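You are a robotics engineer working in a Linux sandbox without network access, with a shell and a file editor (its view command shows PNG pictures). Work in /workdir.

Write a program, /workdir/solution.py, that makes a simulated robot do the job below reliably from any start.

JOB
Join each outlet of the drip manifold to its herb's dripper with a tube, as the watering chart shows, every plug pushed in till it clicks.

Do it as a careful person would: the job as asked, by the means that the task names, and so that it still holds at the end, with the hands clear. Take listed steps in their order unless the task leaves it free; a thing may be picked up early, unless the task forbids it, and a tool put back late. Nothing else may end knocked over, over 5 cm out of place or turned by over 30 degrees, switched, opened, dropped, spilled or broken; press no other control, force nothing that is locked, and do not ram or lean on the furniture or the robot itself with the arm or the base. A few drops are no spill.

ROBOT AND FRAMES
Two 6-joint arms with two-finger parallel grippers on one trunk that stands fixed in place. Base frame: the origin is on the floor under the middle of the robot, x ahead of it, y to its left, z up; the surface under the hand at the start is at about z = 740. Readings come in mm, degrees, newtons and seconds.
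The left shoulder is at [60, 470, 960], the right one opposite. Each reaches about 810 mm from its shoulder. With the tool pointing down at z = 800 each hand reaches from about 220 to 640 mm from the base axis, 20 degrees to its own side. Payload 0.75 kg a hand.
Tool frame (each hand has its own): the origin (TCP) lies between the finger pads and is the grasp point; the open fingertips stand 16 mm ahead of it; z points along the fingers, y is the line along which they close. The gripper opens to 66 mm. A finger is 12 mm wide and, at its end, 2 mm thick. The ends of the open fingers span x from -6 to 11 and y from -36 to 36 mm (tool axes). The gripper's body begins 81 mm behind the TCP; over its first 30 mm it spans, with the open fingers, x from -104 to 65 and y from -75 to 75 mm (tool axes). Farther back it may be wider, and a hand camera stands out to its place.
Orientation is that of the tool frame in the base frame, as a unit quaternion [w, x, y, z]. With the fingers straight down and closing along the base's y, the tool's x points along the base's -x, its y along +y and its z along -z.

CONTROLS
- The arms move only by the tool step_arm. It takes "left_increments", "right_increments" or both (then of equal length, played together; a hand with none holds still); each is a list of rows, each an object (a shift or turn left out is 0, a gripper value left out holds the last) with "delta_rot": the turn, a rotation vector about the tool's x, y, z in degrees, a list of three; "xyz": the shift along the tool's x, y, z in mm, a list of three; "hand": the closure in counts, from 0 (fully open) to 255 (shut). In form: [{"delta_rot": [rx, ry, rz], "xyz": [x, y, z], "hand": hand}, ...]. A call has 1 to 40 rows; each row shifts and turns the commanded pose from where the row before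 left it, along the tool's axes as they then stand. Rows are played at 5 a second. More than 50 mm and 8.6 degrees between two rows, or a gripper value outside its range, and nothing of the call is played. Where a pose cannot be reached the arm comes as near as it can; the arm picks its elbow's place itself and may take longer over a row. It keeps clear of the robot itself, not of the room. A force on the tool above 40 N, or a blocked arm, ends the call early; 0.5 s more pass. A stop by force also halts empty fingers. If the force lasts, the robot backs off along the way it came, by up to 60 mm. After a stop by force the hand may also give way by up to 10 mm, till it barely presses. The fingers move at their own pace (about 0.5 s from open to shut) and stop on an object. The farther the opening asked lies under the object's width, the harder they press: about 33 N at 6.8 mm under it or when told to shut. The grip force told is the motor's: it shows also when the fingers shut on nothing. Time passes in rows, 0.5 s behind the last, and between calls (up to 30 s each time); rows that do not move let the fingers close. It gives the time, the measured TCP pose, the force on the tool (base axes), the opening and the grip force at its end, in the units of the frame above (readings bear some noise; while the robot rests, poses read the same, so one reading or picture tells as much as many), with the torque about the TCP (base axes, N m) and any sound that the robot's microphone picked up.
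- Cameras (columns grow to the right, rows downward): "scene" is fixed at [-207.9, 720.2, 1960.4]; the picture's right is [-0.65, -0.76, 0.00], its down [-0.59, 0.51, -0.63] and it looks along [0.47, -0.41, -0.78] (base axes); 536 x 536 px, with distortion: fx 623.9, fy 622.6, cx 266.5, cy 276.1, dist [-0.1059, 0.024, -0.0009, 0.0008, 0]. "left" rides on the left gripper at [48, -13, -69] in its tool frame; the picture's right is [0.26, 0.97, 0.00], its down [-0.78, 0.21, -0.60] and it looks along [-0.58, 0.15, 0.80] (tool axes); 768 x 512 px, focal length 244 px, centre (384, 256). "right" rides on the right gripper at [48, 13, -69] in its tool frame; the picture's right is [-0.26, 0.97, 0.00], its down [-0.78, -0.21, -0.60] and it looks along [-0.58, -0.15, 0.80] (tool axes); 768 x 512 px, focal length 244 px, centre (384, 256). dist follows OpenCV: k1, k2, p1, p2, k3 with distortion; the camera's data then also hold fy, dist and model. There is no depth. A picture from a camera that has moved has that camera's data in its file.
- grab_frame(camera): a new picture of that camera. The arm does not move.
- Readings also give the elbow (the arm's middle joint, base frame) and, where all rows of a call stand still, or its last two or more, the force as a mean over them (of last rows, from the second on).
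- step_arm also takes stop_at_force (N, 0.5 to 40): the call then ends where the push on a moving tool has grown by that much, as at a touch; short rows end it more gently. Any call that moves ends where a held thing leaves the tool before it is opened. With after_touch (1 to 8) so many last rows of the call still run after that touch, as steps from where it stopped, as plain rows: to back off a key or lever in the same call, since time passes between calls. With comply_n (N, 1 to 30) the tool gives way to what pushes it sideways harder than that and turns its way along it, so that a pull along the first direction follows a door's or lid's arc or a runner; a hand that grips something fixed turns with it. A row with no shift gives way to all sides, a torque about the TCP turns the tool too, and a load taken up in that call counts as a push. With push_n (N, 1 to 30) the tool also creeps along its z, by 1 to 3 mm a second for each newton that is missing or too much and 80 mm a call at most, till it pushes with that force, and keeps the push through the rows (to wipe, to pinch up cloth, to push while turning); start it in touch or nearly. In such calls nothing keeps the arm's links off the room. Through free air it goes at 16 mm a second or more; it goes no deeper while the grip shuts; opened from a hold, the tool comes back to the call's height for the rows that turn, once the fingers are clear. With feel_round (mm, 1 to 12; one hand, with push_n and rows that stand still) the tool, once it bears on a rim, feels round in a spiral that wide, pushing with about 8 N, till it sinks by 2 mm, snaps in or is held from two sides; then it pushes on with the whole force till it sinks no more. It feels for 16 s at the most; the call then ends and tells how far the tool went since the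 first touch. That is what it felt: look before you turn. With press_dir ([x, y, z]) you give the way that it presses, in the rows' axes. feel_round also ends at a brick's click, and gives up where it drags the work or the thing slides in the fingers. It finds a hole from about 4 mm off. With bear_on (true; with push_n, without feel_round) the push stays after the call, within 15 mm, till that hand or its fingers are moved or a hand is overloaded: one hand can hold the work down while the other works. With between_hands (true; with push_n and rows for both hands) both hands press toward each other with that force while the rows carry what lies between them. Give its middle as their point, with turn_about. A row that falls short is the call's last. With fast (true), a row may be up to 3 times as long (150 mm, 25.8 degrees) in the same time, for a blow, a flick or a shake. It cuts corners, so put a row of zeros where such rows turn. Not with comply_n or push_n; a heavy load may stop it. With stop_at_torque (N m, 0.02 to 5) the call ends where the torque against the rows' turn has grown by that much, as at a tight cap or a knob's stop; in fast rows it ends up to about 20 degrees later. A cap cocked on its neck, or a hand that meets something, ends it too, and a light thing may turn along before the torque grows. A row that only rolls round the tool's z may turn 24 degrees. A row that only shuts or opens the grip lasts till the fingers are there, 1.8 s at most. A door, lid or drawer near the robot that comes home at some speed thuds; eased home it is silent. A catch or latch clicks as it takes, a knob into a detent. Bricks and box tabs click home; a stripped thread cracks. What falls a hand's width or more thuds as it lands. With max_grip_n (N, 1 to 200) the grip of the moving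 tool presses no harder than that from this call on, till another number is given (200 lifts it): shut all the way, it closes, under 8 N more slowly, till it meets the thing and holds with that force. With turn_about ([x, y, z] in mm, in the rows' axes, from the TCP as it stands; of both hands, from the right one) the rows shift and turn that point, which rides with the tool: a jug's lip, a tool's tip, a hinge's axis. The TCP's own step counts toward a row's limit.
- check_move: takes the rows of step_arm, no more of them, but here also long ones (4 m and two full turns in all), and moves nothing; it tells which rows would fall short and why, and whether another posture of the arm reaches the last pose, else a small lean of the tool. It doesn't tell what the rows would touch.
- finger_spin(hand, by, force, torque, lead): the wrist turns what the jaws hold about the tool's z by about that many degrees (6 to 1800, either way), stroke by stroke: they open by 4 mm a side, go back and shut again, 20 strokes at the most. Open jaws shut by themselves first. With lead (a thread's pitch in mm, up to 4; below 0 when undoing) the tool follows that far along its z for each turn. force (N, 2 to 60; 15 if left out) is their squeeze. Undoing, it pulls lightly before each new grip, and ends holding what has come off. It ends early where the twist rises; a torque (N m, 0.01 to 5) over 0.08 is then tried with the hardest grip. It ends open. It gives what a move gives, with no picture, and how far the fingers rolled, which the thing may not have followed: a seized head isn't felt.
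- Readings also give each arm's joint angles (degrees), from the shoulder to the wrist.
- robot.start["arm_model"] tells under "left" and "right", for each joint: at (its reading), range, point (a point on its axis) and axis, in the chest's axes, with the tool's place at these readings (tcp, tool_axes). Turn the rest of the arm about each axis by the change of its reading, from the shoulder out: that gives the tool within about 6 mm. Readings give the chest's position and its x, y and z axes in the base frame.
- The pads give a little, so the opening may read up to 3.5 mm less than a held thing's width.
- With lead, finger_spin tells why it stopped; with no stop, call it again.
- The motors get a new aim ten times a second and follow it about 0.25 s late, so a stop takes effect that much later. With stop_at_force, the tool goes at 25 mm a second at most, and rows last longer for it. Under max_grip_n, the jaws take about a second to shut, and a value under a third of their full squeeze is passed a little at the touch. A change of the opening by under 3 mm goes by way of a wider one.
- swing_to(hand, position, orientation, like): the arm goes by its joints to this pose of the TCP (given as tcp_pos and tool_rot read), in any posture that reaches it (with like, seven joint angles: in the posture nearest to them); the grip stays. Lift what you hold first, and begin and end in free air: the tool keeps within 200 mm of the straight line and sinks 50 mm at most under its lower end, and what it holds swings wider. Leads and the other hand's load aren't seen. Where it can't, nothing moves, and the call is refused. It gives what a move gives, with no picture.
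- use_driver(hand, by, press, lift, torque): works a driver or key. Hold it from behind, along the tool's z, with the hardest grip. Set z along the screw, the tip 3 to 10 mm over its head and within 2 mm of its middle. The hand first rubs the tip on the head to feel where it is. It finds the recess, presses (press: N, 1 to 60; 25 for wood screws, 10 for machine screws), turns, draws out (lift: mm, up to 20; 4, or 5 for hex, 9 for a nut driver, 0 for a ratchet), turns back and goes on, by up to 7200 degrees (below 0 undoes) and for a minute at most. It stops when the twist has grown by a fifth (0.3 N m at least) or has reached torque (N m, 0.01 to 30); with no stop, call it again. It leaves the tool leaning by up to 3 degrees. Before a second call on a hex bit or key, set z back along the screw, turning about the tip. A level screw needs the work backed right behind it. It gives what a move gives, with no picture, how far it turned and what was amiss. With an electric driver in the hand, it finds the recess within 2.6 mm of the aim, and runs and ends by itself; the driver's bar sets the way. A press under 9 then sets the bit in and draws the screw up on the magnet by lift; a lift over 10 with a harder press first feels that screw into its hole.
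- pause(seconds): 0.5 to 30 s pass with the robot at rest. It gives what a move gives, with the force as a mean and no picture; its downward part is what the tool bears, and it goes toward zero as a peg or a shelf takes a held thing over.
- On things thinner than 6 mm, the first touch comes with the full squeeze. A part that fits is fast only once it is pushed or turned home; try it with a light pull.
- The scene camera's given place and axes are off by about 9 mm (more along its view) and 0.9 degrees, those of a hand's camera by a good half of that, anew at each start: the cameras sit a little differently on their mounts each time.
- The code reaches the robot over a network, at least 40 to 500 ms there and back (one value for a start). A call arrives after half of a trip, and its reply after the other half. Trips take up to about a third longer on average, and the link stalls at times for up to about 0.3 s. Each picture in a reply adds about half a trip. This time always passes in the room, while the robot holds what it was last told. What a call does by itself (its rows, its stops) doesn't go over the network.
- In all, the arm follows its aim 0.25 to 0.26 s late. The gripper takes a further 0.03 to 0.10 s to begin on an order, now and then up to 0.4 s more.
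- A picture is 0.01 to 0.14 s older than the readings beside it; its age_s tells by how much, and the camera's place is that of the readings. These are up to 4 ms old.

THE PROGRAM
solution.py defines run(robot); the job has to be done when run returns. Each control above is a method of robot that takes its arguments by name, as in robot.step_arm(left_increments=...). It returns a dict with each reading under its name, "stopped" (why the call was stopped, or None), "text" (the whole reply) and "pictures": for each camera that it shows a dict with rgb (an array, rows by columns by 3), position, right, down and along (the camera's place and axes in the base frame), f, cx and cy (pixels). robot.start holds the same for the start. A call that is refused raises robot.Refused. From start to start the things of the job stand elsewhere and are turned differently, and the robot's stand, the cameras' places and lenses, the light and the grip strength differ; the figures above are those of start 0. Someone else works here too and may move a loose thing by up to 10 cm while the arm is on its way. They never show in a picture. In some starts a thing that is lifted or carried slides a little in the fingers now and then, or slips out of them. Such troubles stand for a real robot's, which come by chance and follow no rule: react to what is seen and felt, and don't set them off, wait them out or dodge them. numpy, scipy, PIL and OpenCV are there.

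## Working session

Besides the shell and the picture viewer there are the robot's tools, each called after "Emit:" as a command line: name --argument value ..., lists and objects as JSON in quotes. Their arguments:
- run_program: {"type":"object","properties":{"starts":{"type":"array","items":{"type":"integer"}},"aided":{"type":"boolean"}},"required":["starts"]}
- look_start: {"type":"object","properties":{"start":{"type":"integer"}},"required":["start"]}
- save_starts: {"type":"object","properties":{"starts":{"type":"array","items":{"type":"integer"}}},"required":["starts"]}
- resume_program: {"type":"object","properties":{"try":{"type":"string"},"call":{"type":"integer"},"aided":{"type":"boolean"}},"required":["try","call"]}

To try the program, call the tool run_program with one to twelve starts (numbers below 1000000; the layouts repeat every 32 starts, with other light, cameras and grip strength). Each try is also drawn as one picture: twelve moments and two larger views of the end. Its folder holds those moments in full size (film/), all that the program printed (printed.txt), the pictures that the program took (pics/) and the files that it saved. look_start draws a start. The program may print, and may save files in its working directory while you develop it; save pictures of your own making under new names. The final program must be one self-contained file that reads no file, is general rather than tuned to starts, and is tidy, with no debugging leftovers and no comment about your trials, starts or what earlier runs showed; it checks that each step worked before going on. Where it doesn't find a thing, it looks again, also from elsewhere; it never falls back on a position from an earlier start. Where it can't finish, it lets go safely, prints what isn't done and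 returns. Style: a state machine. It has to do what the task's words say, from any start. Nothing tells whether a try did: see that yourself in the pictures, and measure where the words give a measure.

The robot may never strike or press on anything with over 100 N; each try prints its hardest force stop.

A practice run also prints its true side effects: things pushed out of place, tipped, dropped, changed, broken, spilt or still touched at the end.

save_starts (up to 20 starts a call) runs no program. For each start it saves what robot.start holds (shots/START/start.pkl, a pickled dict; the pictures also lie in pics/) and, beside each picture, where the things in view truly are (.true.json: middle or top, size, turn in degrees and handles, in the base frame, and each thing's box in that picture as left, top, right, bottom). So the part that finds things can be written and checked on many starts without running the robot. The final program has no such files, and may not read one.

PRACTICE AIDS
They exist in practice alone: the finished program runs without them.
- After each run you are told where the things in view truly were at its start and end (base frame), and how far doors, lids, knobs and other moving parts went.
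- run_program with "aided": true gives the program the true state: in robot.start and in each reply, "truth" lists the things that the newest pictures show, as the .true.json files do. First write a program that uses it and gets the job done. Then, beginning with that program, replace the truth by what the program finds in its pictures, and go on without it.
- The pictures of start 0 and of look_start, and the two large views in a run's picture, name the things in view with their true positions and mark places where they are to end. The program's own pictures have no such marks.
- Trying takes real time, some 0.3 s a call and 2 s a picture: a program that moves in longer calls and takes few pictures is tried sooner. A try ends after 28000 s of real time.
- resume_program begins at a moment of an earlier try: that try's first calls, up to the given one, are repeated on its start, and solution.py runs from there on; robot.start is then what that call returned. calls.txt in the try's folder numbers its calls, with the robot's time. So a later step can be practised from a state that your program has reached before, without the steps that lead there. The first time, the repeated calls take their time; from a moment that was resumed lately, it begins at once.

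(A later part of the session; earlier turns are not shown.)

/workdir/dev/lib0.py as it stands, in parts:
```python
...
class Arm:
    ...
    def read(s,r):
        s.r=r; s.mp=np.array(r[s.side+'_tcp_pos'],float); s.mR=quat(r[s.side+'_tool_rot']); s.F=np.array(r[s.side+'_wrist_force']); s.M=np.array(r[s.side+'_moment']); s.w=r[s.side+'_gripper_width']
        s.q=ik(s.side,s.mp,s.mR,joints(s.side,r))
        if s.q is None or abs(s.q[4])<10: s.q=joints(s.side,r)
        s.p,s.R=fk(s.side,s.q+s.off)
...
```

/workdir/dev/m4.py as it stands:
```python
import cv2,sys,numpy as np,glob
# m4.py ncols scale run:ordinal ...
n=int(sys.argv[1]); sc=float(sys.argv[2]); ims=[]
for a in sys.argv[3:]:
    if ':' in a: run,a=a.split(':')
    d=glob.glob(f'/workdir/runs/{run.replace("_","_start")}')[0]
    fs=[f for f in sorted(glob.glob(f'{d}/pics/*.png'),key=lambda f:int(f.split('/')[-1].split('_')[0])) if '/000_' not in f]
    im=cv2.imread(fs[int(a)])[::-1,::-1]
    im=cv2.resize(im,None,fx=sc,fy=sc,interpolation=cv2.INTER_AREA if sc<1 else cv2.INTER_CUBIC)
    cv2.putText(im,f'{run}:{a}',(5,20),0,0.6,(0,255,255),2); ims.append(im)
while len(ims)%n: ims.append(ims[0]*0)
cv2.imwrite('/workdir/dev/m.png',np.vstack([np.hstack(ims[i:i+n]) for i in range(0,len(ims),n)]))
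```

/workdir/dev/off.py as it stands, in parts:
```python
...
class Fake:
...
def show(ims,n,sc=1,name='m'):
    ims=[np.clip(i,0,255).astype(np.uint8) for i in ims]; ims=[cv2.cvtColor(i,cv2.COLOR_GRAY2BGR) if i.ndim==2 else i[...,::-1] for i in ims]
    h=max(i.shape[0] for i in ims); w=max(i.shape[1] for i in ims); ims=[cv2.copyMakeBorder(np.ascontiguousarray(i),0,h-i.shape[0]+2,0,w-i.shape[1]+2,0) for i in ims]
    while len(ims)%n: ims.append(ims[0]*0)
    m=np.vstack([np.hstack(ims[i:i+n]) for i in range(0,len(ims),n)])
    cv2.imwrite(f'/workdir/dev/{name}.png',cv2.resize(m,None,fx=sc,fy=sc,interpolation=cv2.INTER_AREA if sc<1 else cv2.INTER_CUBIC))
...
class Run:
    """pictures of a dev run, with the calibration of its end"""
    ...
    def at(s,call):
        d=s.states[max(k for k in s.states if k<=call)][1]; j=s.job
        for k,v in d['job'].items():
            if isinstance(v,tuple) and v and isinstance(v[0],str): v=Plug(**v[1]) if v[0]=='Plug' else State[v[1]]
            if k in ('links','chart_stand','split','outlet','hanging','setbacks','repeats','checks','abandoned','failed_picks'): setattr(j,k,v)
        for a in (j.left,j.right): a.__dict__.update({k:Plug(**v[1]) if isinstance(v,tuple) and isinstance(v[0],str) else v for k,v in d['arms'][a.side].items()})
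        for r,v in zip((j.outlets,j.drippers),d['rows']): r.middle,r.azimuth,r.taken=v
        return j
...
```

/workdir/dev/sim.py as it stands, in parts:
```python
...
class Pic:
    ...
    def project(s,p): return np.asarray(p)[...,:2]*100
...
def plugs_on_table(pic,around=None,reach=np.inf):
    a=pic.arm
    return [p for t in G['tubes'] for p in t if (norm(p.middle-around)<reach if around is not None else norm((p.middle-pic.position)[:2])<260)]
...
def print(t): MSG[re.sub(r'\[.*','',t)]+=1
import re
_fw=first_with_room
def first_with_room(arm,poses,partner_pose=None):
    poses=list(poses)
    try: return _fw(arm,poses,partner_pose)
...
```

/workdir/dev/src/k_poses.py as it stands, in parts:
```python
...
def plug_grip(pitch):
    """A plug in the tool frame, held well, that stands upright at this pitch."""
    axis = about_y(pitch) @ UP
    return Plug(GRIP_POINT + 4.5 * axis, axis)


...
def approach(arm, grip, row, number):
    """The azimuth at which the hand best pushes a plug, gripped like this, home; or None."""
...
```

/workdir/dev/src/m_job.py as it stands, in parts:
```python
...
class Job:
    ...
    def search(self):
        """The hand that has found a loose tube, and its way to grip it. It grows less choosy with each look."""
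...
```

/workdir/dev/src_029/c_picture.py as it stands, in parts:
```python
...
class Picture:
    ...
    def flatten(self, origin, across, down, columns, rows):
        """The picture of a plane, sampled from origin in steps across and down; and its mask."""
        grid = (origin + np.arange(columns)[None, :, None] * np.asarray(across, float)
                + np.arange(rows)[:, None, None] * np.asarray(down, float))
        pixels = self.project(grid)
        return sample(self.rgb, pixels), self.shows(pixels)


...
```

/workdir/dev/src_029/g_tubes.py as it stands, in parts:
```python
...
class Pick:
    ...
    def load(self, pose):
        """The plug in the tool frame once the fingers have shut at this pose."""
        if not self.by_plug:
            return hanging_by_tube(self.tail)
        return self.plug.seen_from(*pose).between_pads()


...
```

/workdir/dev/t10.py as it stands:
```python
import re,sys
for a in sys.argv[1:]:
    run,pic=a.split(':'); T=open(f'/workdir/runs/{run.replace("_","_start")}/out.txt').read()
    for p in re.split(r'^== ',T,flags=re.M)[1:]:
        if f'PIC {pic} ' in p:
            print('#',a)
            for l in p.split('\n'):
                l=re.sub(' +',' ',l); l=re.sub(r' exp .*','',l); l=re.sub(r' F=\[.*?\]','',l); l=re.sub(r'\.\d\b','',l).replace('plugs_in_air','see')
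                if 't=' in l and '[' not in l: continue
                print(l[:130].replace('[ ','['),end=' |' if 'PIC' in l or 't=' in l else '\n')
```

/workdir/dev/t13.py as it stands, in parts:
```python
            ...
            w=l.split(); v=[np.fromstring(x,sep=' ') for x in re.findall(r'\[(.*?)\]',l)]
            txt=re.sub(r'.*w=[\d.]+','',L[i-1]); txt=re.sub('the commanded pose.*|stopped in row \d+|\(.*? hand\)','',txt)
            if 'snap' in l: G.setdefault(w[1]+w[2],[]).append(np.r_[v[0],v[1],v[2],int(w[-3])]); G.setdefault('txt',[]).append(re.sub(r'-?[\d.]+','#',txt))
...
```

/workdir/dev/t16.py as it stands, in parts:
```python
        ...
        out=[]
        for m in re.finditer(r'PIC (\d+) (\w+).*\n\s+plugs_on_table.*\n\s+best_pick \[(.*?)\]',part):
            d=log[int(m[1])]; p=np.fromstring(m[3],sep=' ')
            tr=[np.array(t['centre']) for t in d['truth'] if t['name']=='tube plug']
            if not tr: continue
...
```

View /workdir/dev/m.png

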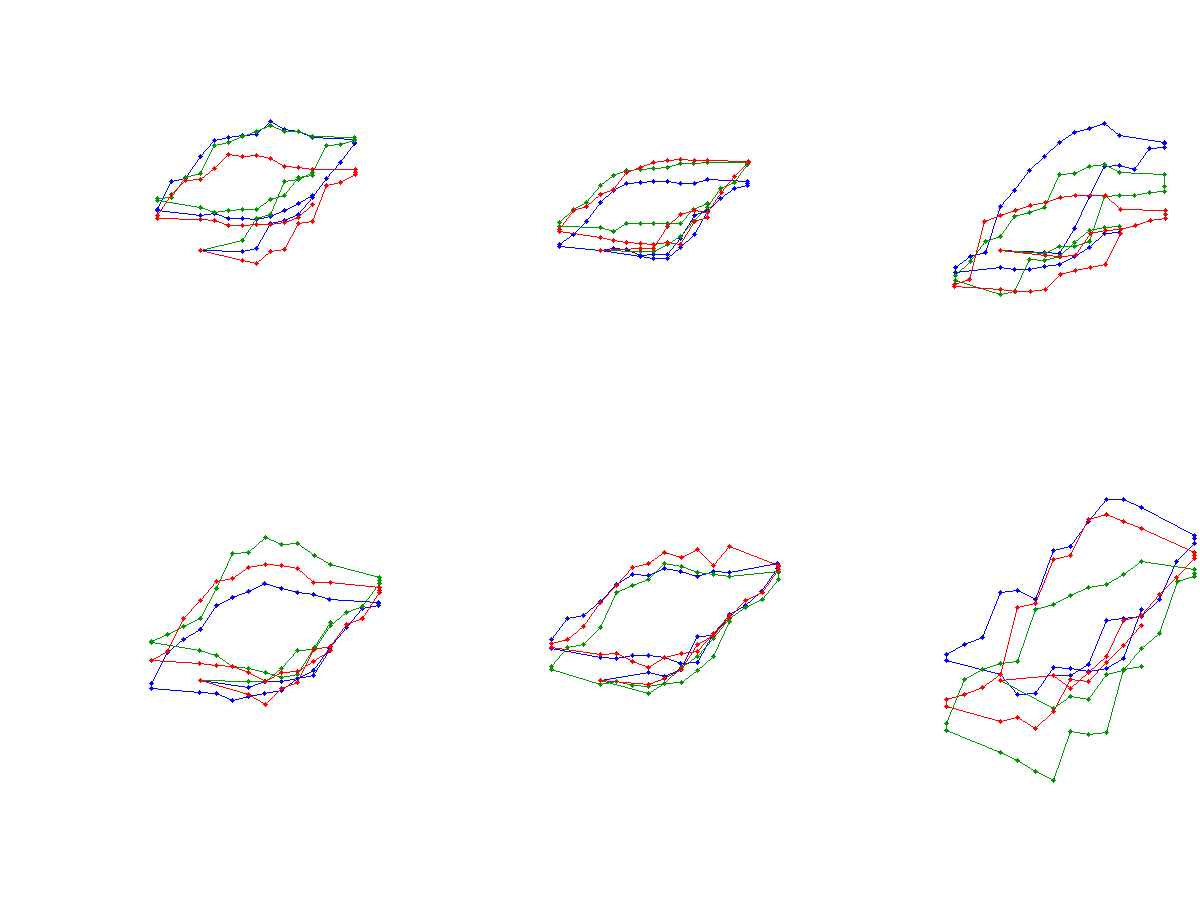

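```bash
cd /workdir/dev; grep -n -E '^==|^!!|heard: (thud|pop)|best_pick .*tail|PIC' ../runs/030_start13/out.txt | cut -d: -f2- | awk '/call 2[0-9][0-9] /{f=1} /call 5[0-9][0-9] /{f=0} f' | sed -E 's/ real [0-9]+//; s/ outlet / o/; s/call //; s/best_pick.*tail/tail/; s/ open.*//; s/ +/ /g; s/^[0-9]+ PIC ([0-9]+) (.).*/p\1\2/' | cut -c1-100 | tr '\n' '|' | cut -c1-3000; echo; grep -B6 -A3 "SWAP: a move" ../runs/030_start13/out.txt | cut -c1-220;  python m4.py 3 0.55 030_13:76 030_20:196 030_22:48 030_20:72 030_20:90 030_20:112 030_20:135 030_20:160 030_20:178
```

```text
== PRESENT 218 o4|== TAKE 219 o4|p68r|p69r|p70r|p71r|p72r|p73r|p74r|p75r|== SWAP 237 o4|== PRESENT 240 o4|== TAKE 241 o4|p76l|!! TAKE: two tubes hang from the hand|== LET_GO 244 o4|== FETCH 251 o4|p77l|p78l|p79l|p80l|p81r| tail 4.0|p82r| tail 4.0|p83r| tail 4.0|277 t=368 r16 [ 328 -236 1170] F=[ 1 0 -2] w=12.3 heard: thud|p84r|== PRESENT 278 o4|== TAKE 279 o4|p85l|p86l|p87l|p88l|p89l|p90l|p91l|== CARRY 295 o4|== INSERT 296 o4|p92r|p93r|== CARRY 307 o4|== INSERT 309 o4|p94l|p95l|== CHOOSE 320 o4|== FETCH 320 o0|p96r| tail 56.0|p97r| tail 56.0|p98r| tail 56.0|== PRESENT 334 o0|== TAKE 335 o0|p99l|p100l|p101l|p102l|p103l|p104l|p105l|== CARRY 351 o0|== INSERT 352 o0|p106l|p107l|== PRESENT 363 o0|== TAKE 364 o0|p108l|p109l|p110l|p111l|p112l|== CARRY 378 o0|== INSERT 379 o0|p113l|p114l|!! INSERT: the plug has not clicked|== RECOVER 388 o0|== CARRY 390 o0|== INSERT 391 o0|p115l|p116l|== CHOOSE 402 o0|== FETCH 402 o3|p117r| tail 56.0|p118r| tail 60.0|p119r| tail 60.0|== PRESENT 417 o3|== TAKE 418 o3|p120l|p121l|p122l|p123l|p124l|p125l|p126l|== CARRY 434 o3|== INSERT 435 o3|p127l|p128l|== PRESENT 446 o3|== TAKE 447 o3|p129l|p130l|p131l|p132l|p133l|== CARRY 461 o3|== INSERT 462 o3|p134l|p135l|== CHOOSE 473 o3|== FETCH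 473 o1|p136r| tail 72.0|p137r| tail 4.0|p138r| tail 4.0|p139r| tail 4.0|p140r|== PRESENT 492 o1|== TAKE 493 o1|p141l|p142l|p143l|p144l|p145l|p146l|p147l|p148l|p149l|!! TAKE: the plug does not come between the fingers|

533 PIC 157 left (427, -35, 927, 26) (321, -72, 1184, 61)
    plug_in_hand [5.7 0.  0.9] pitch 57 q=0.53 exp [ 4.8 -0.   3.7] pitch 56 q=1.00
534 t=739 l3 [424  19 931] F=[ 3 -4  0] w=10.1
== SWAP call 534 outlet 1 real 1887
535 t=743 l20 [372 283 957] F=[ 4 -1  0] w=10.1 r20 [ 310  134 1098] F=[ 1  1 -2] w=12.6
536 t=748 l19 [ 307   84 1157] F=[ 1 -1  3] w=10.1 r19 [ 331 -126 1030] F=[-2 -1 -2] w=0.0 stopped in row 19 (right hand): the held thing left the tool; the commanded pose is now the measured one
!! SWAP: a move was stopped: stopped in row 19 (right hand): the held thing left the tool; the commanded pose is now the measured one
== RECOVER call 536 outlet 1 real 1927
537 t=750
538 t=750 r1 [ 331 -126 1031] F=[ 0 -1 -1] w=26.9
```

View /workdir/dev/m.png

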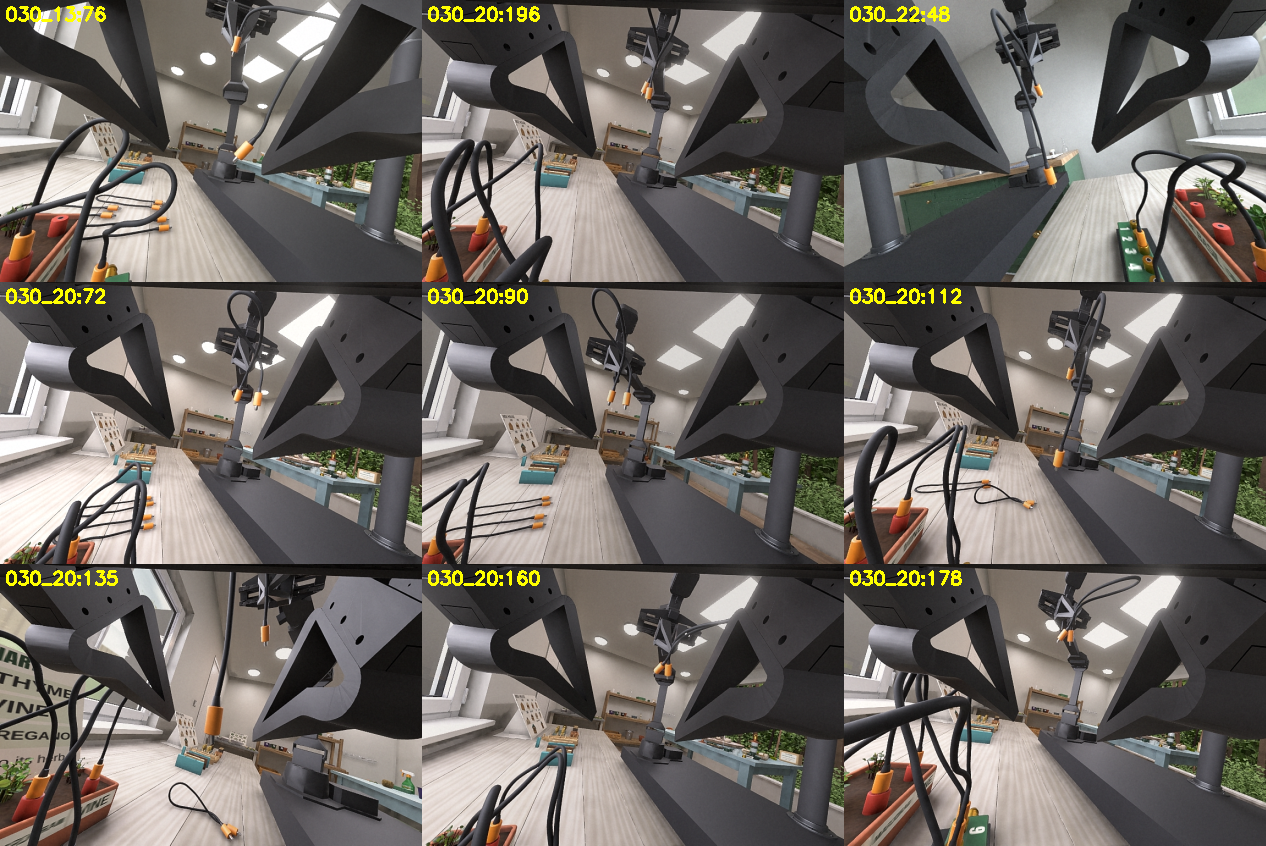

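```bash
cd /workdir/dev; cat > t18.py <<'E'
exec(open('off.py').read())
import re
# t18.py RUN_S:PIC ... : the last pick picture before that picture, with the pick point
ims=[]
for a in sys.argv[1:]:
    run,pic=a.split(':'); R=Run(run.replace('_','_start')); T=open(R.dir+'/out.txt').read()
    M=[m for m in re.finditer(r'PIC (\d+) (\w+).*\n\s+plugs_on_table.*\n\s+best_pick \[(.*?)\].*?-> \[(.*?)\] tail ([\d.]+) open ([\d.]+) cost ([\d.]+)',T) if int(m[1])<int(pic)]
    m=M[-1]; p=R.pic(int(m[1])); pt=np.fromstring(m[4],sep=' '); print(a,m[1],m[5],m[6],m[7],re.search(r'w=[\d.]+',T[T.index('== PRESENT',m.end()):])[0])
    im,_=p.flatten(np.r_[pt[:2]+[90,70],743],[0,-.4,0],[-.4,0,0],350,450); cv2.circle(im,(175,225),5,(0,255,0),1); ims.append(im)
show(ims,4)
E
python t18.py 030_20:71 030_20:160 030_20:178 030_20:196; python t10.py 030_13:76 030_22:48 030_15:92| cut -c1-300; grep -A1 "PIC 76 " ../runs/030_start13/out.txt;  grep -A1 "PIC 48 " ../runs/030_start22/out.txt
```

```text
030_20:71 70 56.0 24.0 0.2 w=3.5
030_20:160 158 44.0 24.0 3.6 w=4.2
030_20:178 158 44.0 24.0 3.6 w=4.2
030_20:196 195 68.0 21.0 3.9 w=3.8
# 030_13:76
TAKE call 241 outlet 4 real 626
242 t=320 l1 [343 349 1027] w=66 |243 t=324 l19 [395 91 986] w=66 |244 PIC 76 left (324, -67, 1185, 39) (316, 15, 985, 31) | see [319 15 986] [29 -45 -85] q=0.94; [319 15 986] [29 -45 -85] q=0.89; [404 -77 863] [2 -83 -56] q=0.72
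!! TAKE: two tubes hang from the hand

# 030_22:48
TAKE call 169 outlet 4 real 544
170 t=291 r1 [334 -264 1030] w=65 |171 t=296 r19 [398 -110 1014] w=65 |172 PIC 48 right (318, 94, 1139, 52) (343, -6, 965, 12) | see [343 -2 968] [1 14 -99] q=0.81; [343 -2 968] [1 14 -99] q=0.78; [333 132 971] [-89 12 -44] q=0.61
!! TAKE: two tubes hang from the hand

# 030_15:92
TAKE call 287 outlet 4 real 829
288 t=441 l1 [339 348 1030] w=66 |289 t=445 l18 [405 94 988] w=66 |290 PIC 92 left (280, -20, 978, 23) (327, -68, 1190, 36) | see [274 -22 979] [-24 31 -92] q=1.00; [274 -22 979] [-24 30 -92] q=1.00; [364 -70 936] [-28 96 -6] q=0.61
!! TAKE: two tubes hang from the hand

244 PIC 76 left (324, -67, 1185, 39) (316, 15, 985, 31)
    plugs_in_air [319.3  15.6 986.6] [ 29 -45 -85] q=0.94; [319.3  15.6 986.6] [ 29 -45 -85] q=0.89; [404.3 -77.5 863.9] [  2 -83 -56] q=0.72 exp [342.1  -1.2 945. ] [   0    0 -100] q=1.00
172 PIC 48 right (318, 94, 1139, 52) (343, -6, 965, 12)
    plugs_in_air [343.6  -2.3 968.3] [  1  14 -99] q=0.81; [343.6  -2.3 968.3] [  1  14 -99] q=0.78; [333.6 132.5 971.9] [-89  12 -44] q=0.61 exp [342.1   1.2 975. ] [   0    0 -100] q=1.00
```

View /workdir/dev/m.png

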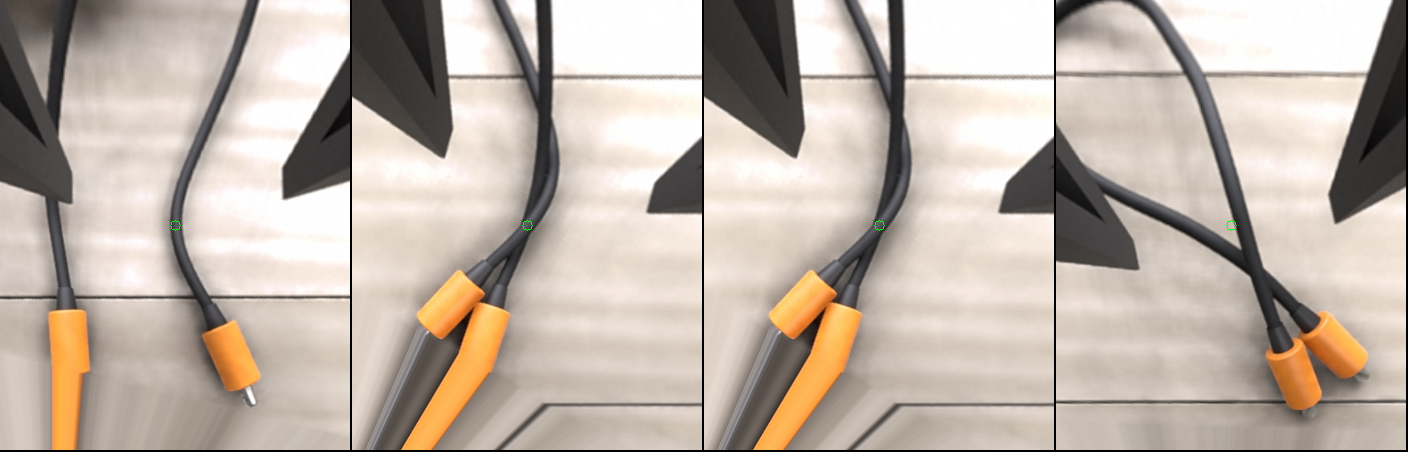

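```bash
cd /workdir/dev; grep -E '^==|^!!|PIC' ../runs/030_start20/out.txt | awk '/PIC 70 /{f=1} /PIC 113 /{f=0} f' | sed -E 's/ real [0-9]+//; s/ outlet / o/; s/call //; s/ +/ /g; s/^[0-9]+ PIC //' | cut -c1-70 | tr '\n' '|' | cut -c1-2600; python - <<'E'
exec(open('off.py').read())
R=Run('030_start20'); ims=[]
for i in (71,73,74,76,88,90,101,103):
    p=R.pic(i); R.at(p.call); g=R.job.right; c=np.clip(p.project(g.position),128,p.size-128).astype(int)
    im=cv2.resize(p.rgb[c[1]-128:c[1]+128,c[0]-128:c[0]+128],None,fx=1.3,fy=1.3,interpolation=cv2.INTER_CUBIC)[::-1,::-1].copy(); im=255*(np.clip(im,0,255)/255)**.7; cv2.putText(im,str(i),(5,20),0,.6,(255,255,0),2); ims.append(im)
show(ims,4)
E
```

```text
70 right|== PRESENT 251 o0|== TAKE 252 o0|71 left (307, -42, 1121, 11) (320, -92, 1134, 32)|72 left (307, -42, 1121, 11) (320, -92, 1134, 32)|73 left (307, -42, 1122, 11) (320, -92, 1134, 32)|74 left (307, -42, 1122, 11) (321, -92, 1134, 32)|!! TAKE: no hanging plug is found|== RECOVER 261 o0|== PRESENT 264 o0|== TAKE 265 o0|75 left (303, -48, 1120, 18) (303, -104, 1150, 49)|76 left (303, -48, 1120, 18) (303, -104, 1150, 49)|77 left (303, -48, 1120, 18) (303, -104, 1150, 49)|78 left (303, -48, 1120, 18) (303, -104, 1150, 49)|79 left (303, -48, 1120, 18) (303, -104, 1150, 49)|80 left (303, -47, 1120, 18) (303, -103, 1150, 49)|81 left (303, -47, 1120, 18) (303, -103, 1150, 49)|82 left (303, -47, 1120, 18) (303, -103, 1150, 49)|83 left (303, -47, 1120, 18) (303, -103, 1150, 49)|84 left (303, -47, 1120, 18) (303, -103, 1150, 49)|85 left (303, -47, 1120, 18) (303, -103, 1150, 49)|86 left (303, -47, 1120, 18) (303, -103, 1149, 49)|87 left (303, -47, 1120, 18) (303, -103, 1149, 49)|!! TAKE: the hanging plug does not come to rest|== RECOVER 292 o0|== PRESENT 295 o0|== TAKE 296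 o0|88 left (303, -42, 1127, 2) (327, -79, 1132, 18)|89 left (303, -43, 1127, 2) (327, -79, 1132, 18)|90 left (303, -43, 1127, 2) (327, -79, 1132, 18)|91 left (303, -43, 1127, 2) (327, -79, 1132, 18)|92 left (303, -43, 1127, 2) (327, -79, 1132, 18)|93 left (303, -43, 1127, 2) (327, -80, 1132, 18)|94 left (303, -43, 1127, 2) (327, -80, 1133, 18)|95 left (303, -44, 1127, 2) (327, -80, 1133, 18)|96 left (303, -44, 1127, 2) (327, -80, 1133, 18)|97 left (303, -44, 1128, 2) (327, -80, 1133, 18)|98 left (303, -44, 1128, 2) (327, -80, 1133, 18)|99 left (303, -44, 1128, 2) (327, -81, 1133, 18)|100 left (303, -44, 1128, 2) (327, -81, 1133, 18)|!! TAKE: the hanging plug does not come to rest|== RECOVER 323 o0|== PRESENT 326 o0|== TAKE 327 o0|101 left (308, -45, 1116, 15) (296, -95, 1143, 45)|102 left (308, -45, 1116, 15) (296, -95, 1143, 45)|103 left (308, -45, 1116, 15) (296, -95, 1143, 45)|104 left (307, -45, 1116, 15) (296, -95, 1144, 45)|105 left (307, -45, 1116, 15) (296, -94, 1144, 45)|106 left (307, -45, 1116, 15) (296, -94, 1144, 45)|107 left (307, -45, 1116, 15) (296, -94, 1144, 45)|!! TAKE: the hanging plug is not seen|== RECOVER 342 o0|== LET_GO 345 o0|== FETCH 351 o0|108 right|109 right|110 right|== PRESENT 364 o0|== TAKE 365 o0|111 left (314, -100, 1143, 51) (341, -1, 968, 12)|112 left (314, -100, 1143, 51) (341, -1, 968, 12)|
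```

View /workdir/dev/m.png

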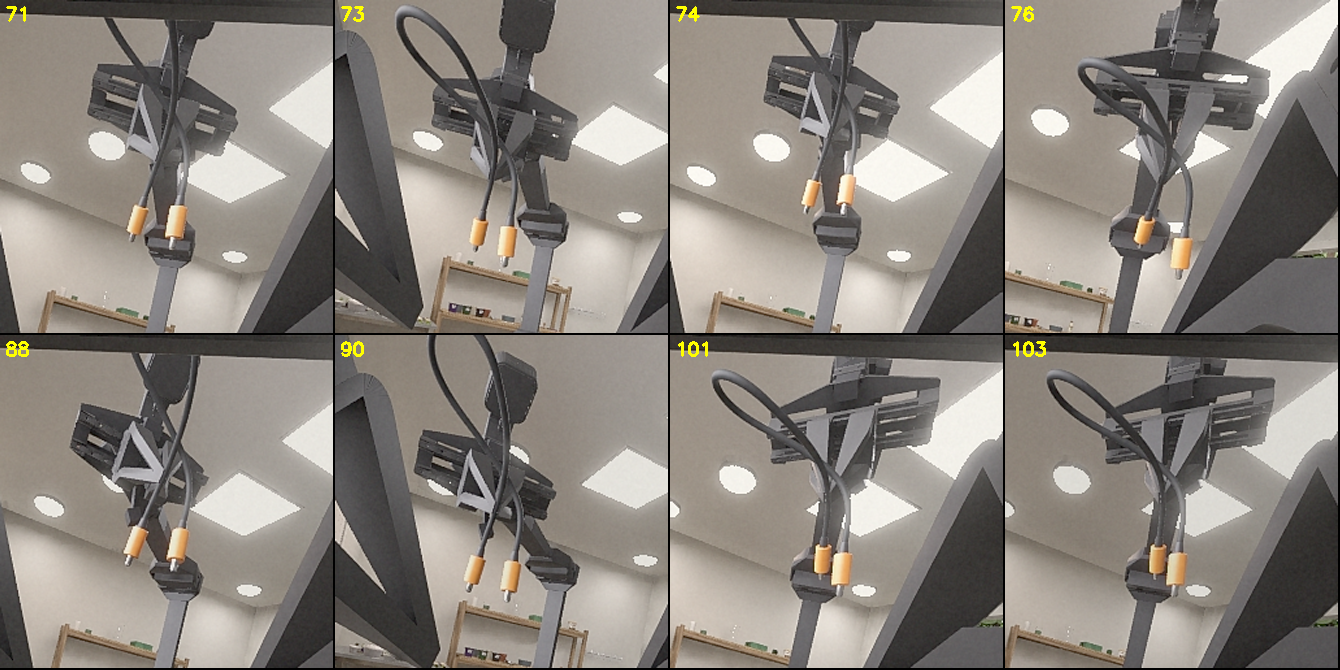

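```bash
cd /workdir/dev; cp -r src src_030; cat > t19.py <<'E'
exec(open('off.py').read())
import json
L=[]
for s in [f'023_start{s}' for s in (0,1,2,3,5,6,7,8,9,10,11,12)]+[f'029_start{s}' for s in range(13,21)]+['030_start21','030_start22']:
    st=pickle.load(open(f'/workdir/runs/{s}/log.pkl','rb'))[1]; d=next(st[k][1] for k in sorted(st) if st[k][0]=='FETCH'); L.append((d['rows'],s))
j=Job(Fake(pickle.load(open('/workdir/shots/0/start.pkl','rb'))))
j.drippers.pitches=(25,85); j.outlets.pitches=(25,85); j.drippers.slants=(60,65,55,70,75,50,45,80)
for rows,s in L:
    for r,v in zip(j.rows,rows): r.middle,r.azimuth,r.taken=v
    out=[]
    for n in range(6):
        a=j.right if n>=3 else j.left; t=''
        for p in (57,62,66,70,74,78):
            az=approach(a,plug_grip(p),j.drippers,n); t+='--' if az is None else f'{abs(az-j.drippers.azimuth-90):.0f}'; t+=' '
        out.append(t)
    print(s[9:].ljust(2),'|'.join(out))
E
python t19.py
```

```text
0  60 60 60 60 60 60 |60 60 60 60 60 60 |60 60 60 60 60 60 |65 65 60 60 60 65 |60 60 60 60 60 65 |60 60 60 60 60 60 
1  60 60 60 60 60 60 |60 60 60 60 60 60 |60 60 60 60 60 60 |60 65 65 60 60 65 |60 60 60 60 60 65 |60 60 60 60 60 60 
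2  60 60 60 60 60 60 |60 60 60 60 60 60 |60 60 60 60 60 60 |65 65 60 60 60 65 |60 60 60 60 60 65 |60 60 60 60 60 60 
3  60 60 60 60 60 60 |60 60 60 60 60 60 |60 60 60 60 60 60 |60 60 60 60 60 60 |60 60 60 60 60 60 |60 60 60 60 60 60 
5  60 60 60 60 60 60 |60 60 60 60 60 60 |60 60 60 60 60 60 |65 65 65 60 65 65 |65 60 60 65 65 65 |60 60 60 60 65 65 
6  60 60 60 60 60 60 |60 60 60 60 60 60 |60 60 60 60 60 60 |65 65 60 60 65 65 |60 60 60 60 60 65 |60 60 60 60 60 60 
7  60 60 60 60 60 60 |60 60 60 60 60 60 |60 60 60 60 60 60 |65 60 60 65 65 65 |60 60 60 60 65 65 |60 60 60 60 60 60 
8  60 60 60 60 60 60 |60 60 60 60 60 60 |60 60 60 60 60 60 |60 60 60 60 60 60 |60 60 60 60 60 60 |60 60 60 60 60 60 
9  60 60 60 60 60 60 |60 60 60 60 60 60 |60 60 60 60 60 60 |60 65 60 60 60 65 |60 60 60 60 60 65 |60 60 60 60 60 60 
10 60 60 60 60 60 60 |60 60 60 60 60 60 |60 60 60 60 60 60 |60 65 60 60 60 65 |60 60 60 60 60 65 |60 60 60 60 60 60 
11 60 60 60 60 60 60 |60 60 60 60 60 60 |60 60 60 60 60 60 |65 65 60 60 65 65 |60 60 60 60 65 65 |60 60 60 60 60 60 
12 60 60 60 60 60 60 |60 60 60 60 60 60 |60 60 60 60 60 60 |60 60 60 60 60 60 |60 60 60 60 60 60 |60 60 60 60 60 60 
13 60 60 60 60 60 60 |60 60 60 60 60 60 |60 60 60 60 60 60 |60 60 60 60 60 60 |60 60 60 60 60 60 |60 60 60 60 60 60 
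14 60 60 60 60 60 60 |60 60 60 60 60 60 |60 60 60 60 60 60 |60 60 60 60 60 60 |60 60 60 60 60 60 |60 60 60 60 60 60 
15 60 60 60 60 60 60 |60 60 60 60 60 60 |60 60 60 60 60 60 |65 65 65 60 65 65 |60 60 60 60 65 65 |60 60 60 60 60 65 
16 60 60 60 60 60 60 |60 60 60 60 60 60 |60 60 60 60 60 60 |65 60 60 60 65 65 |60 60 60 60 65 65 |60 60 60 60 60 60 
17 60 60 60 60 60 60 |60 60 60 60 60 60 |60 60 60 60 60 60 |-- -- -- -- -- -- |55 55 55 55 55 55 |60 60 60 60 60 60 
18 60 60 60 60 60 60 |60 60 60 60 60 60 |60 60 60 60 60 65 |60 60 60 60 60 60 |60 60 60 60 60 60 |60 60 60 60 60 60 
19 60 60 60 60 60 60 |60 60 60 60 60 60 |60 60 60 60 60 60 |65 65 60 60 65 65 |60 60 60 60 60 65 |60 60 60 60 60 60 
20 60 60 60 60 60 60 |60 60 60 60 60 60 |60 60 60 60 60 60 |60 60 60 60 60 60 |60 60 60 60 60 60 |60 60 60 60 60 60 
21 60 60 60 60 60 60 |60 60 60 60 60 60 |60 60 60 60 60 60 |60 60 60 60 60 60 |60 60 60 60 60 60 |60 60 60 60 60 60 
22 60 60 60 60 60 60 |60 60 60 60 60 60 |60 60 60 60 60 60 |60 65 60 60 60 65 |60 60 60 60 60 60 |60 60 60 60 60 60 
```

```bash
cd /workdir/dev; python - <<'E'
import pickle,numpy as np
D=pickle.load(open('bulge.pkl','rb')); print(len(D))
for run in ('029','030'):
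  for fresh in (True,False):
    S=[d for d in D if d['run'].startswith(run) and (d['prev']=='FET')==fresh]
    dev=[]
    for d in S:
        M=np.array([1,-d['sign'],1]); v=d['mid']-d['plug']; L=-v@d['axis']; dev.append((v+L*d['axis'])*M*min(1,(131/L))**1.5)
    dev=np.array(dev); t=''
    for az in (10,30,50,70,90,110):
        h=np.array([np.cos(np.radians(az)),-np.sin(np.radians(az))]); s=np.array([-h[1],h[0]])
        tow=-(dev[:,:2]@h); side=abs(dev[:,:2]@s)
        t+=f' | az{az} '+'/'.join(f'{np.mean((tow>m-3)&((side<28)|(tow>m+25)))*100:.0f}' for m in (15,29,36,49))
    print(run,'fresh' if fresh else 'again',len(S),t)
E
```

```text
174
029 fresh 32  | az10 34/12/6/0 | az30 6/0/0/0 | az50 0/0/0/0 | az70 3/0/0/0 | az90 3/0/0/0 | az110 3/0/0/0
029 again 41  | az10 12/10/7/7 | az30 17/12/7/5 | az50 17/12/7/5 | az70 12/7/7/5 | az90 10/7/7/5 | az110 10/7/5/0
030 fresh 63  | az10 6/3/3/2 | az30 5/5/3/2 | az50 8/5/5/2 | az70 6/3/2/0 | az90 8/3/2/0 | az110 8/5/0/0
030 again 38  | az10 37/18/13/5 | az30 55/24/13/5 | az50 42/24/18/13 | az70 32/18/16/13 | az90 24/16/11/5 | az110 18/5/0/0
```

```bash
cd /workdir/runs; for r in 025 026 027 028 029 030; do echo "$r runs $(ls -d ${r}_* 2>/dev/null | wc -l)"; grep -H -E '^!!.*(left the tool|slipped)' ${r}_start*/out.txt 2>/dev/null| cut -c1-150; done; awk '/^== TAKE call 596/,/^== PRESENT call 641/' 030_start15/out.txt | grep -v -E 'plugs_in_air|merged' | cut -c1-170 | sed -E 's/ +/ /g' | head -60
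```

```text
025 runs 2
026 runs 1
027 runs 1
028 runs 1
029 runs 12
029_start19/out.txt:!! INSERT: a move was stopped: stopped in row 6 (right hand): the held thing left the tool; the commanded pose is now the measured
029_start20/out.txt:!! SWAP: a move was stopped: stopped in row 11 (left hand): the held thing left the tool; the commanded pose is now the measured o
030 runs 12
030_start13/out.txt:!! SWAP: a move was stopped: stopped in row 19 (right hand): the held thing left the tool; the commanded pose is now the measured 
030_start15/out.txt:!! TAKE: a move was stopped: stopped in row 4 (left hand): the held thing left the tool; the commanded pose is now the measured on
== TAKE call 596 outlet 0 real 2213
597 t=908 l1 [470 229 892] F=[ 4 -2 -3] w=66.0
598 t=910 l5 [302 260 953] F=[ 3 0 -1] w=66.0
599 PIC 183 left (352, 162, 911, 31)
600 t=912 l3 [332 226 915] F=[-3 1 1] w=66.0
601 PIC 184 left (352, 162, 910, 31)
602 t=915 l8 [350 187 926] F=[-2 3 0] w=66.0
603 PIC 185 left (352, 161, 909, 31)
604 t=916 l1 [349 186 926] F=[-3 2 0] w=43.9
605 t=918 l5 [353 162 920] F=[-2 3 0] w=44.0
606 PIC 186 left (353, 157, 908, 29)
607 t=920 l4 [352 160 921] F=[1 0 0] w=44.0
608 PIC 187 left (352, 158, 907, 28)
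609 t=922 l1 [352 161 920] F=[ 0 -2 2] w=12.6
610 PIC 188 left (354, 159, 907, 29)
 plug_in_hand [7.5 0.6 8.9] pitch 60 q=0.69 exp [ 8.6 -0. 4.3] pitch 56 q=1.00
611 t=928 r1 [354 139 956] F=[1 1 1] w=15.1
612 t=930 r23 [340 76 962] F=[-3 -3 1] w=36.4 stopped in row 4 (left hand): the held thing left the tool; the commanded pose is now the measured one
!! TAKE: a move was stopped: stopped in row 4 (left hand): the held thing left the tool; the commanded pose is now the measured one
== RECOVER call 612 outlet 0 real 2298
613 t=932
614 t=933 l1 [353 162 920] F=[0 0 0] w=27.0
615 t=937 l17 [ 341 344 1029] F=[-3 1 -1] w=27.0
616 t=938 r1 [341 77 963] F=[-2 -2 0] w=36.4
617 t=943 r23 [ 339 -247 1029] F=[3 3 1] w=36.4
== FETCH call 617 outlet 0 real 2342
618 t=944 l1 [ 342 344 1030] F=[-2 2 -1] w=66.0
619 t=946 l5 [ 305 160 1042] F=[-4 4 -2] w=66.0
620 PIC 189 left
 plugs_on_table [478.3 177. 746.9] [-49 -87 1] q=0.75; [422.1 18.8 747. ] [-82 58 0] q=0.59; [451.3 34.3 746.9] [67 74 0] q=0.89
 best_pick none
621 t=948 l1 [ 305 160 1043] F=[-3 3 -1] w=66.0
622 t=949 l4 [ 403 222 1053] F=[ 4 -3 2] w=66.0
623 PIC 190 left
 plugs_on_table [478.3 178.2 746.9] [-52 -85 0] q=0.83; [411.9 3.8 746.8] [-42 91 1] q=0.72; [448.1 33.4 747.1] [66 75 -1] q=0.81; [405.3 -25.8 746.9] [-73 -68
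 best_pick none
624 t=952 l4 [ 346 345 1033] F=[ 4 -1 2] w=66.0
625 t=953 r1 [ 338 -249 1028] F=[ 2 0 -1] w=66.0
626 t=955 r8 [ 307 16 1036] F=[-5 -8 -3] w=66.0
627 PIC 191 right
 plugs_on_table [ 513.4 -185.2 746.8] [-100 -8 0] q=0.86; [446.4 40.1 746.9] [95 30 0] q=0.15; [437. 125.2 746.9] [-89 -46 0] q=0.47; [424.3 44.1 746.9] [-
 best_pick [ 513.4 -185.2 746.8] [-100 -8 0] q=0.86 -> [ 559.5 -175.5 742.7] tail 48.0 open 24.0 cost 15.6 z [ 35. 20. -91.]
628 t=957 r1 [ 308 17 1036] F=[-5 -8 -3] w=66.0
629 t=959 r4 [ 404 -16 1052] F=[6 8 3] w=66.0
630 PIC 192 right
 plugs_on_table [ 513.6 -185.5 746.8] [-100 -6 0] q=0.83; [447.4 40.7 746.8] [80 61 0] q=0.81; [ 513. -227.5 746.7] [-99 -11 0] q=0.81; [569.8 97.3 746.9]
 best_pick [ 513.6 -185.5 746.8] [-100 -6 0] q=0.83 -> [ 563.8 -174.7 742.7] tail 52.0 open 24.0 cost 12.7 z [ 34. 23. -91.]
631 t=962 r8 [ 539 -198 844] F=[2 1 2] w=66.0
632 PIC 193 right
 plugs_on_table [ 512.3 -186.1 747.2] [-100 -5 -5] q=0.81; [ 511.6 -228.4 747.2] [99 12 5] q=0.29
 best_pick [ 512.3 -186.1 747.2] [-100 -5 -5] q=0.81 -> [ 562.5 -175.9 745.8] tail 52.0 open 24.0 cost 13.1 z [ 34. 23. -91.]
633 t=964 r2 [ 553 -185 788] F=[-4 -3 2] w=66.0
634 PIC 194 right
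 plugs_on_table [ 512.5 -186.1 746.8] [-100 -7 -1] q=0.75
 best_pick [ 512.5 -186.1 746.8] [-100 -7 -1] q=0.75 -> [ 562.7 -175.2 743.3] tail 52.0 open 24.0 cost 13.3 z [ 34. 22. -91.]
635 t=966 r1 [ 554 -184 788] F=[-6 -2 0] w=24.1
636 t=967 r1 [ 560 -184 774] F=[-5 -3 2] w=24.1
637 t=968 r1 [ 561 -184 775] F=[-5 -4 2] w=24.1
 settle [0. 1.4 0.3]
638 t=970 r5 [ 567 -181 761] F=[-8 -4 6] w=24.1
```

```bash
cd /workdir/runs; grep -l -i -E 'pop' */out.txt */printed.txt */calls.txt 2>/dev/null | head -20; grep -h -i -E 'heard.*pop' */out.txt */printed.txt 2>/dev/null | cut -c1-220 | head; grep -l -i -E 'unplug|pull' */solution.py | head; ls /workdir/dev /workdir | head -100 | tr '\n' ' '; sed -n '/^372 /,/^376 /p' 030_start15/out.txt | cut -c1-200
```

```text
011_start0/out.txt
012_start0/out.txt
022_start3/out.txt
029_start20/out.txt
030_start15/out.txt
022_start3/printed.txt
029_start20/printed.txt
030_start15/printed.txt
   >> ['heard: pop']
   >> ['heard: pop']
375 t=574 l12 [535 128 875] F=[ 1  0 -3] w=12.9 heard: pop
644 t=1002 l2 [474 266 883] F=[ 3 -2 -2] w=35.8 heard: pop
375 t=564 l17 [ 340  342 1035] F=[ 3 -2  0] w=44.0 heard: pop
[375] heard pop
[644] heard pop
[375] heard pop
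022_start0/solution.py
022_start3/solution.py
022_start4/solution.py
022_start5/solution.py
/workdir: __pycache__ dev pics runs shots solution.py start0  /workdir/dev: a1.py a10.py a2.py a3.py a4.py a5.py a6.py a7.py a8.py a9.py air.pkl air.py air2.py ba0.py ba1.py bias.py bulge.pkl cal0.pkl cal10.pkl cal11.pkl cal2.pkl cal3.pkl cal4.pkl cal5.pkl cal6.pkl cal7.pkl e.py e1.py e2.py e3.py e4.py e5.py e6.py e7.py e8.py e9.py ed.py err.py fing.pkl fr.py fr2.py grips.pkl grips.py inhand.pkl leans.py lg.py lib0.py m.png m1.png m2.py m3.py m4.py mk.sh mkair.py mkair2.py mont.py mont2.py moved.py off.py probe1.py probe2.py probe3.py probe4.py pushes.py s1.txt sim.py src src_022 src_023 src_029 src_030 t1.py t10.py t11.py t12.py t13.py t14.py t15.py t16.py t17.py t18.py t19.py t2.py t3.py t4.py t5.py t6.py t7.py t8.py t9.py 372 t=557
!! TAKE: the hanging plug is not seen
== RECOVER call 372 outlet 4 real 1095
373 t=559
374 t=560 l1 [404 -37 965] F=[-2  5 -8] w=43.9
375 t=564 l17 [ 340  342 1035] F=[ 3 -2  0] w=44.0 heard: pop
== PRESENT call 375 outlet 4 real 1135
376 t=566 r6 [ 328  -66 1201] F=[4 6 4] w=12.2
```

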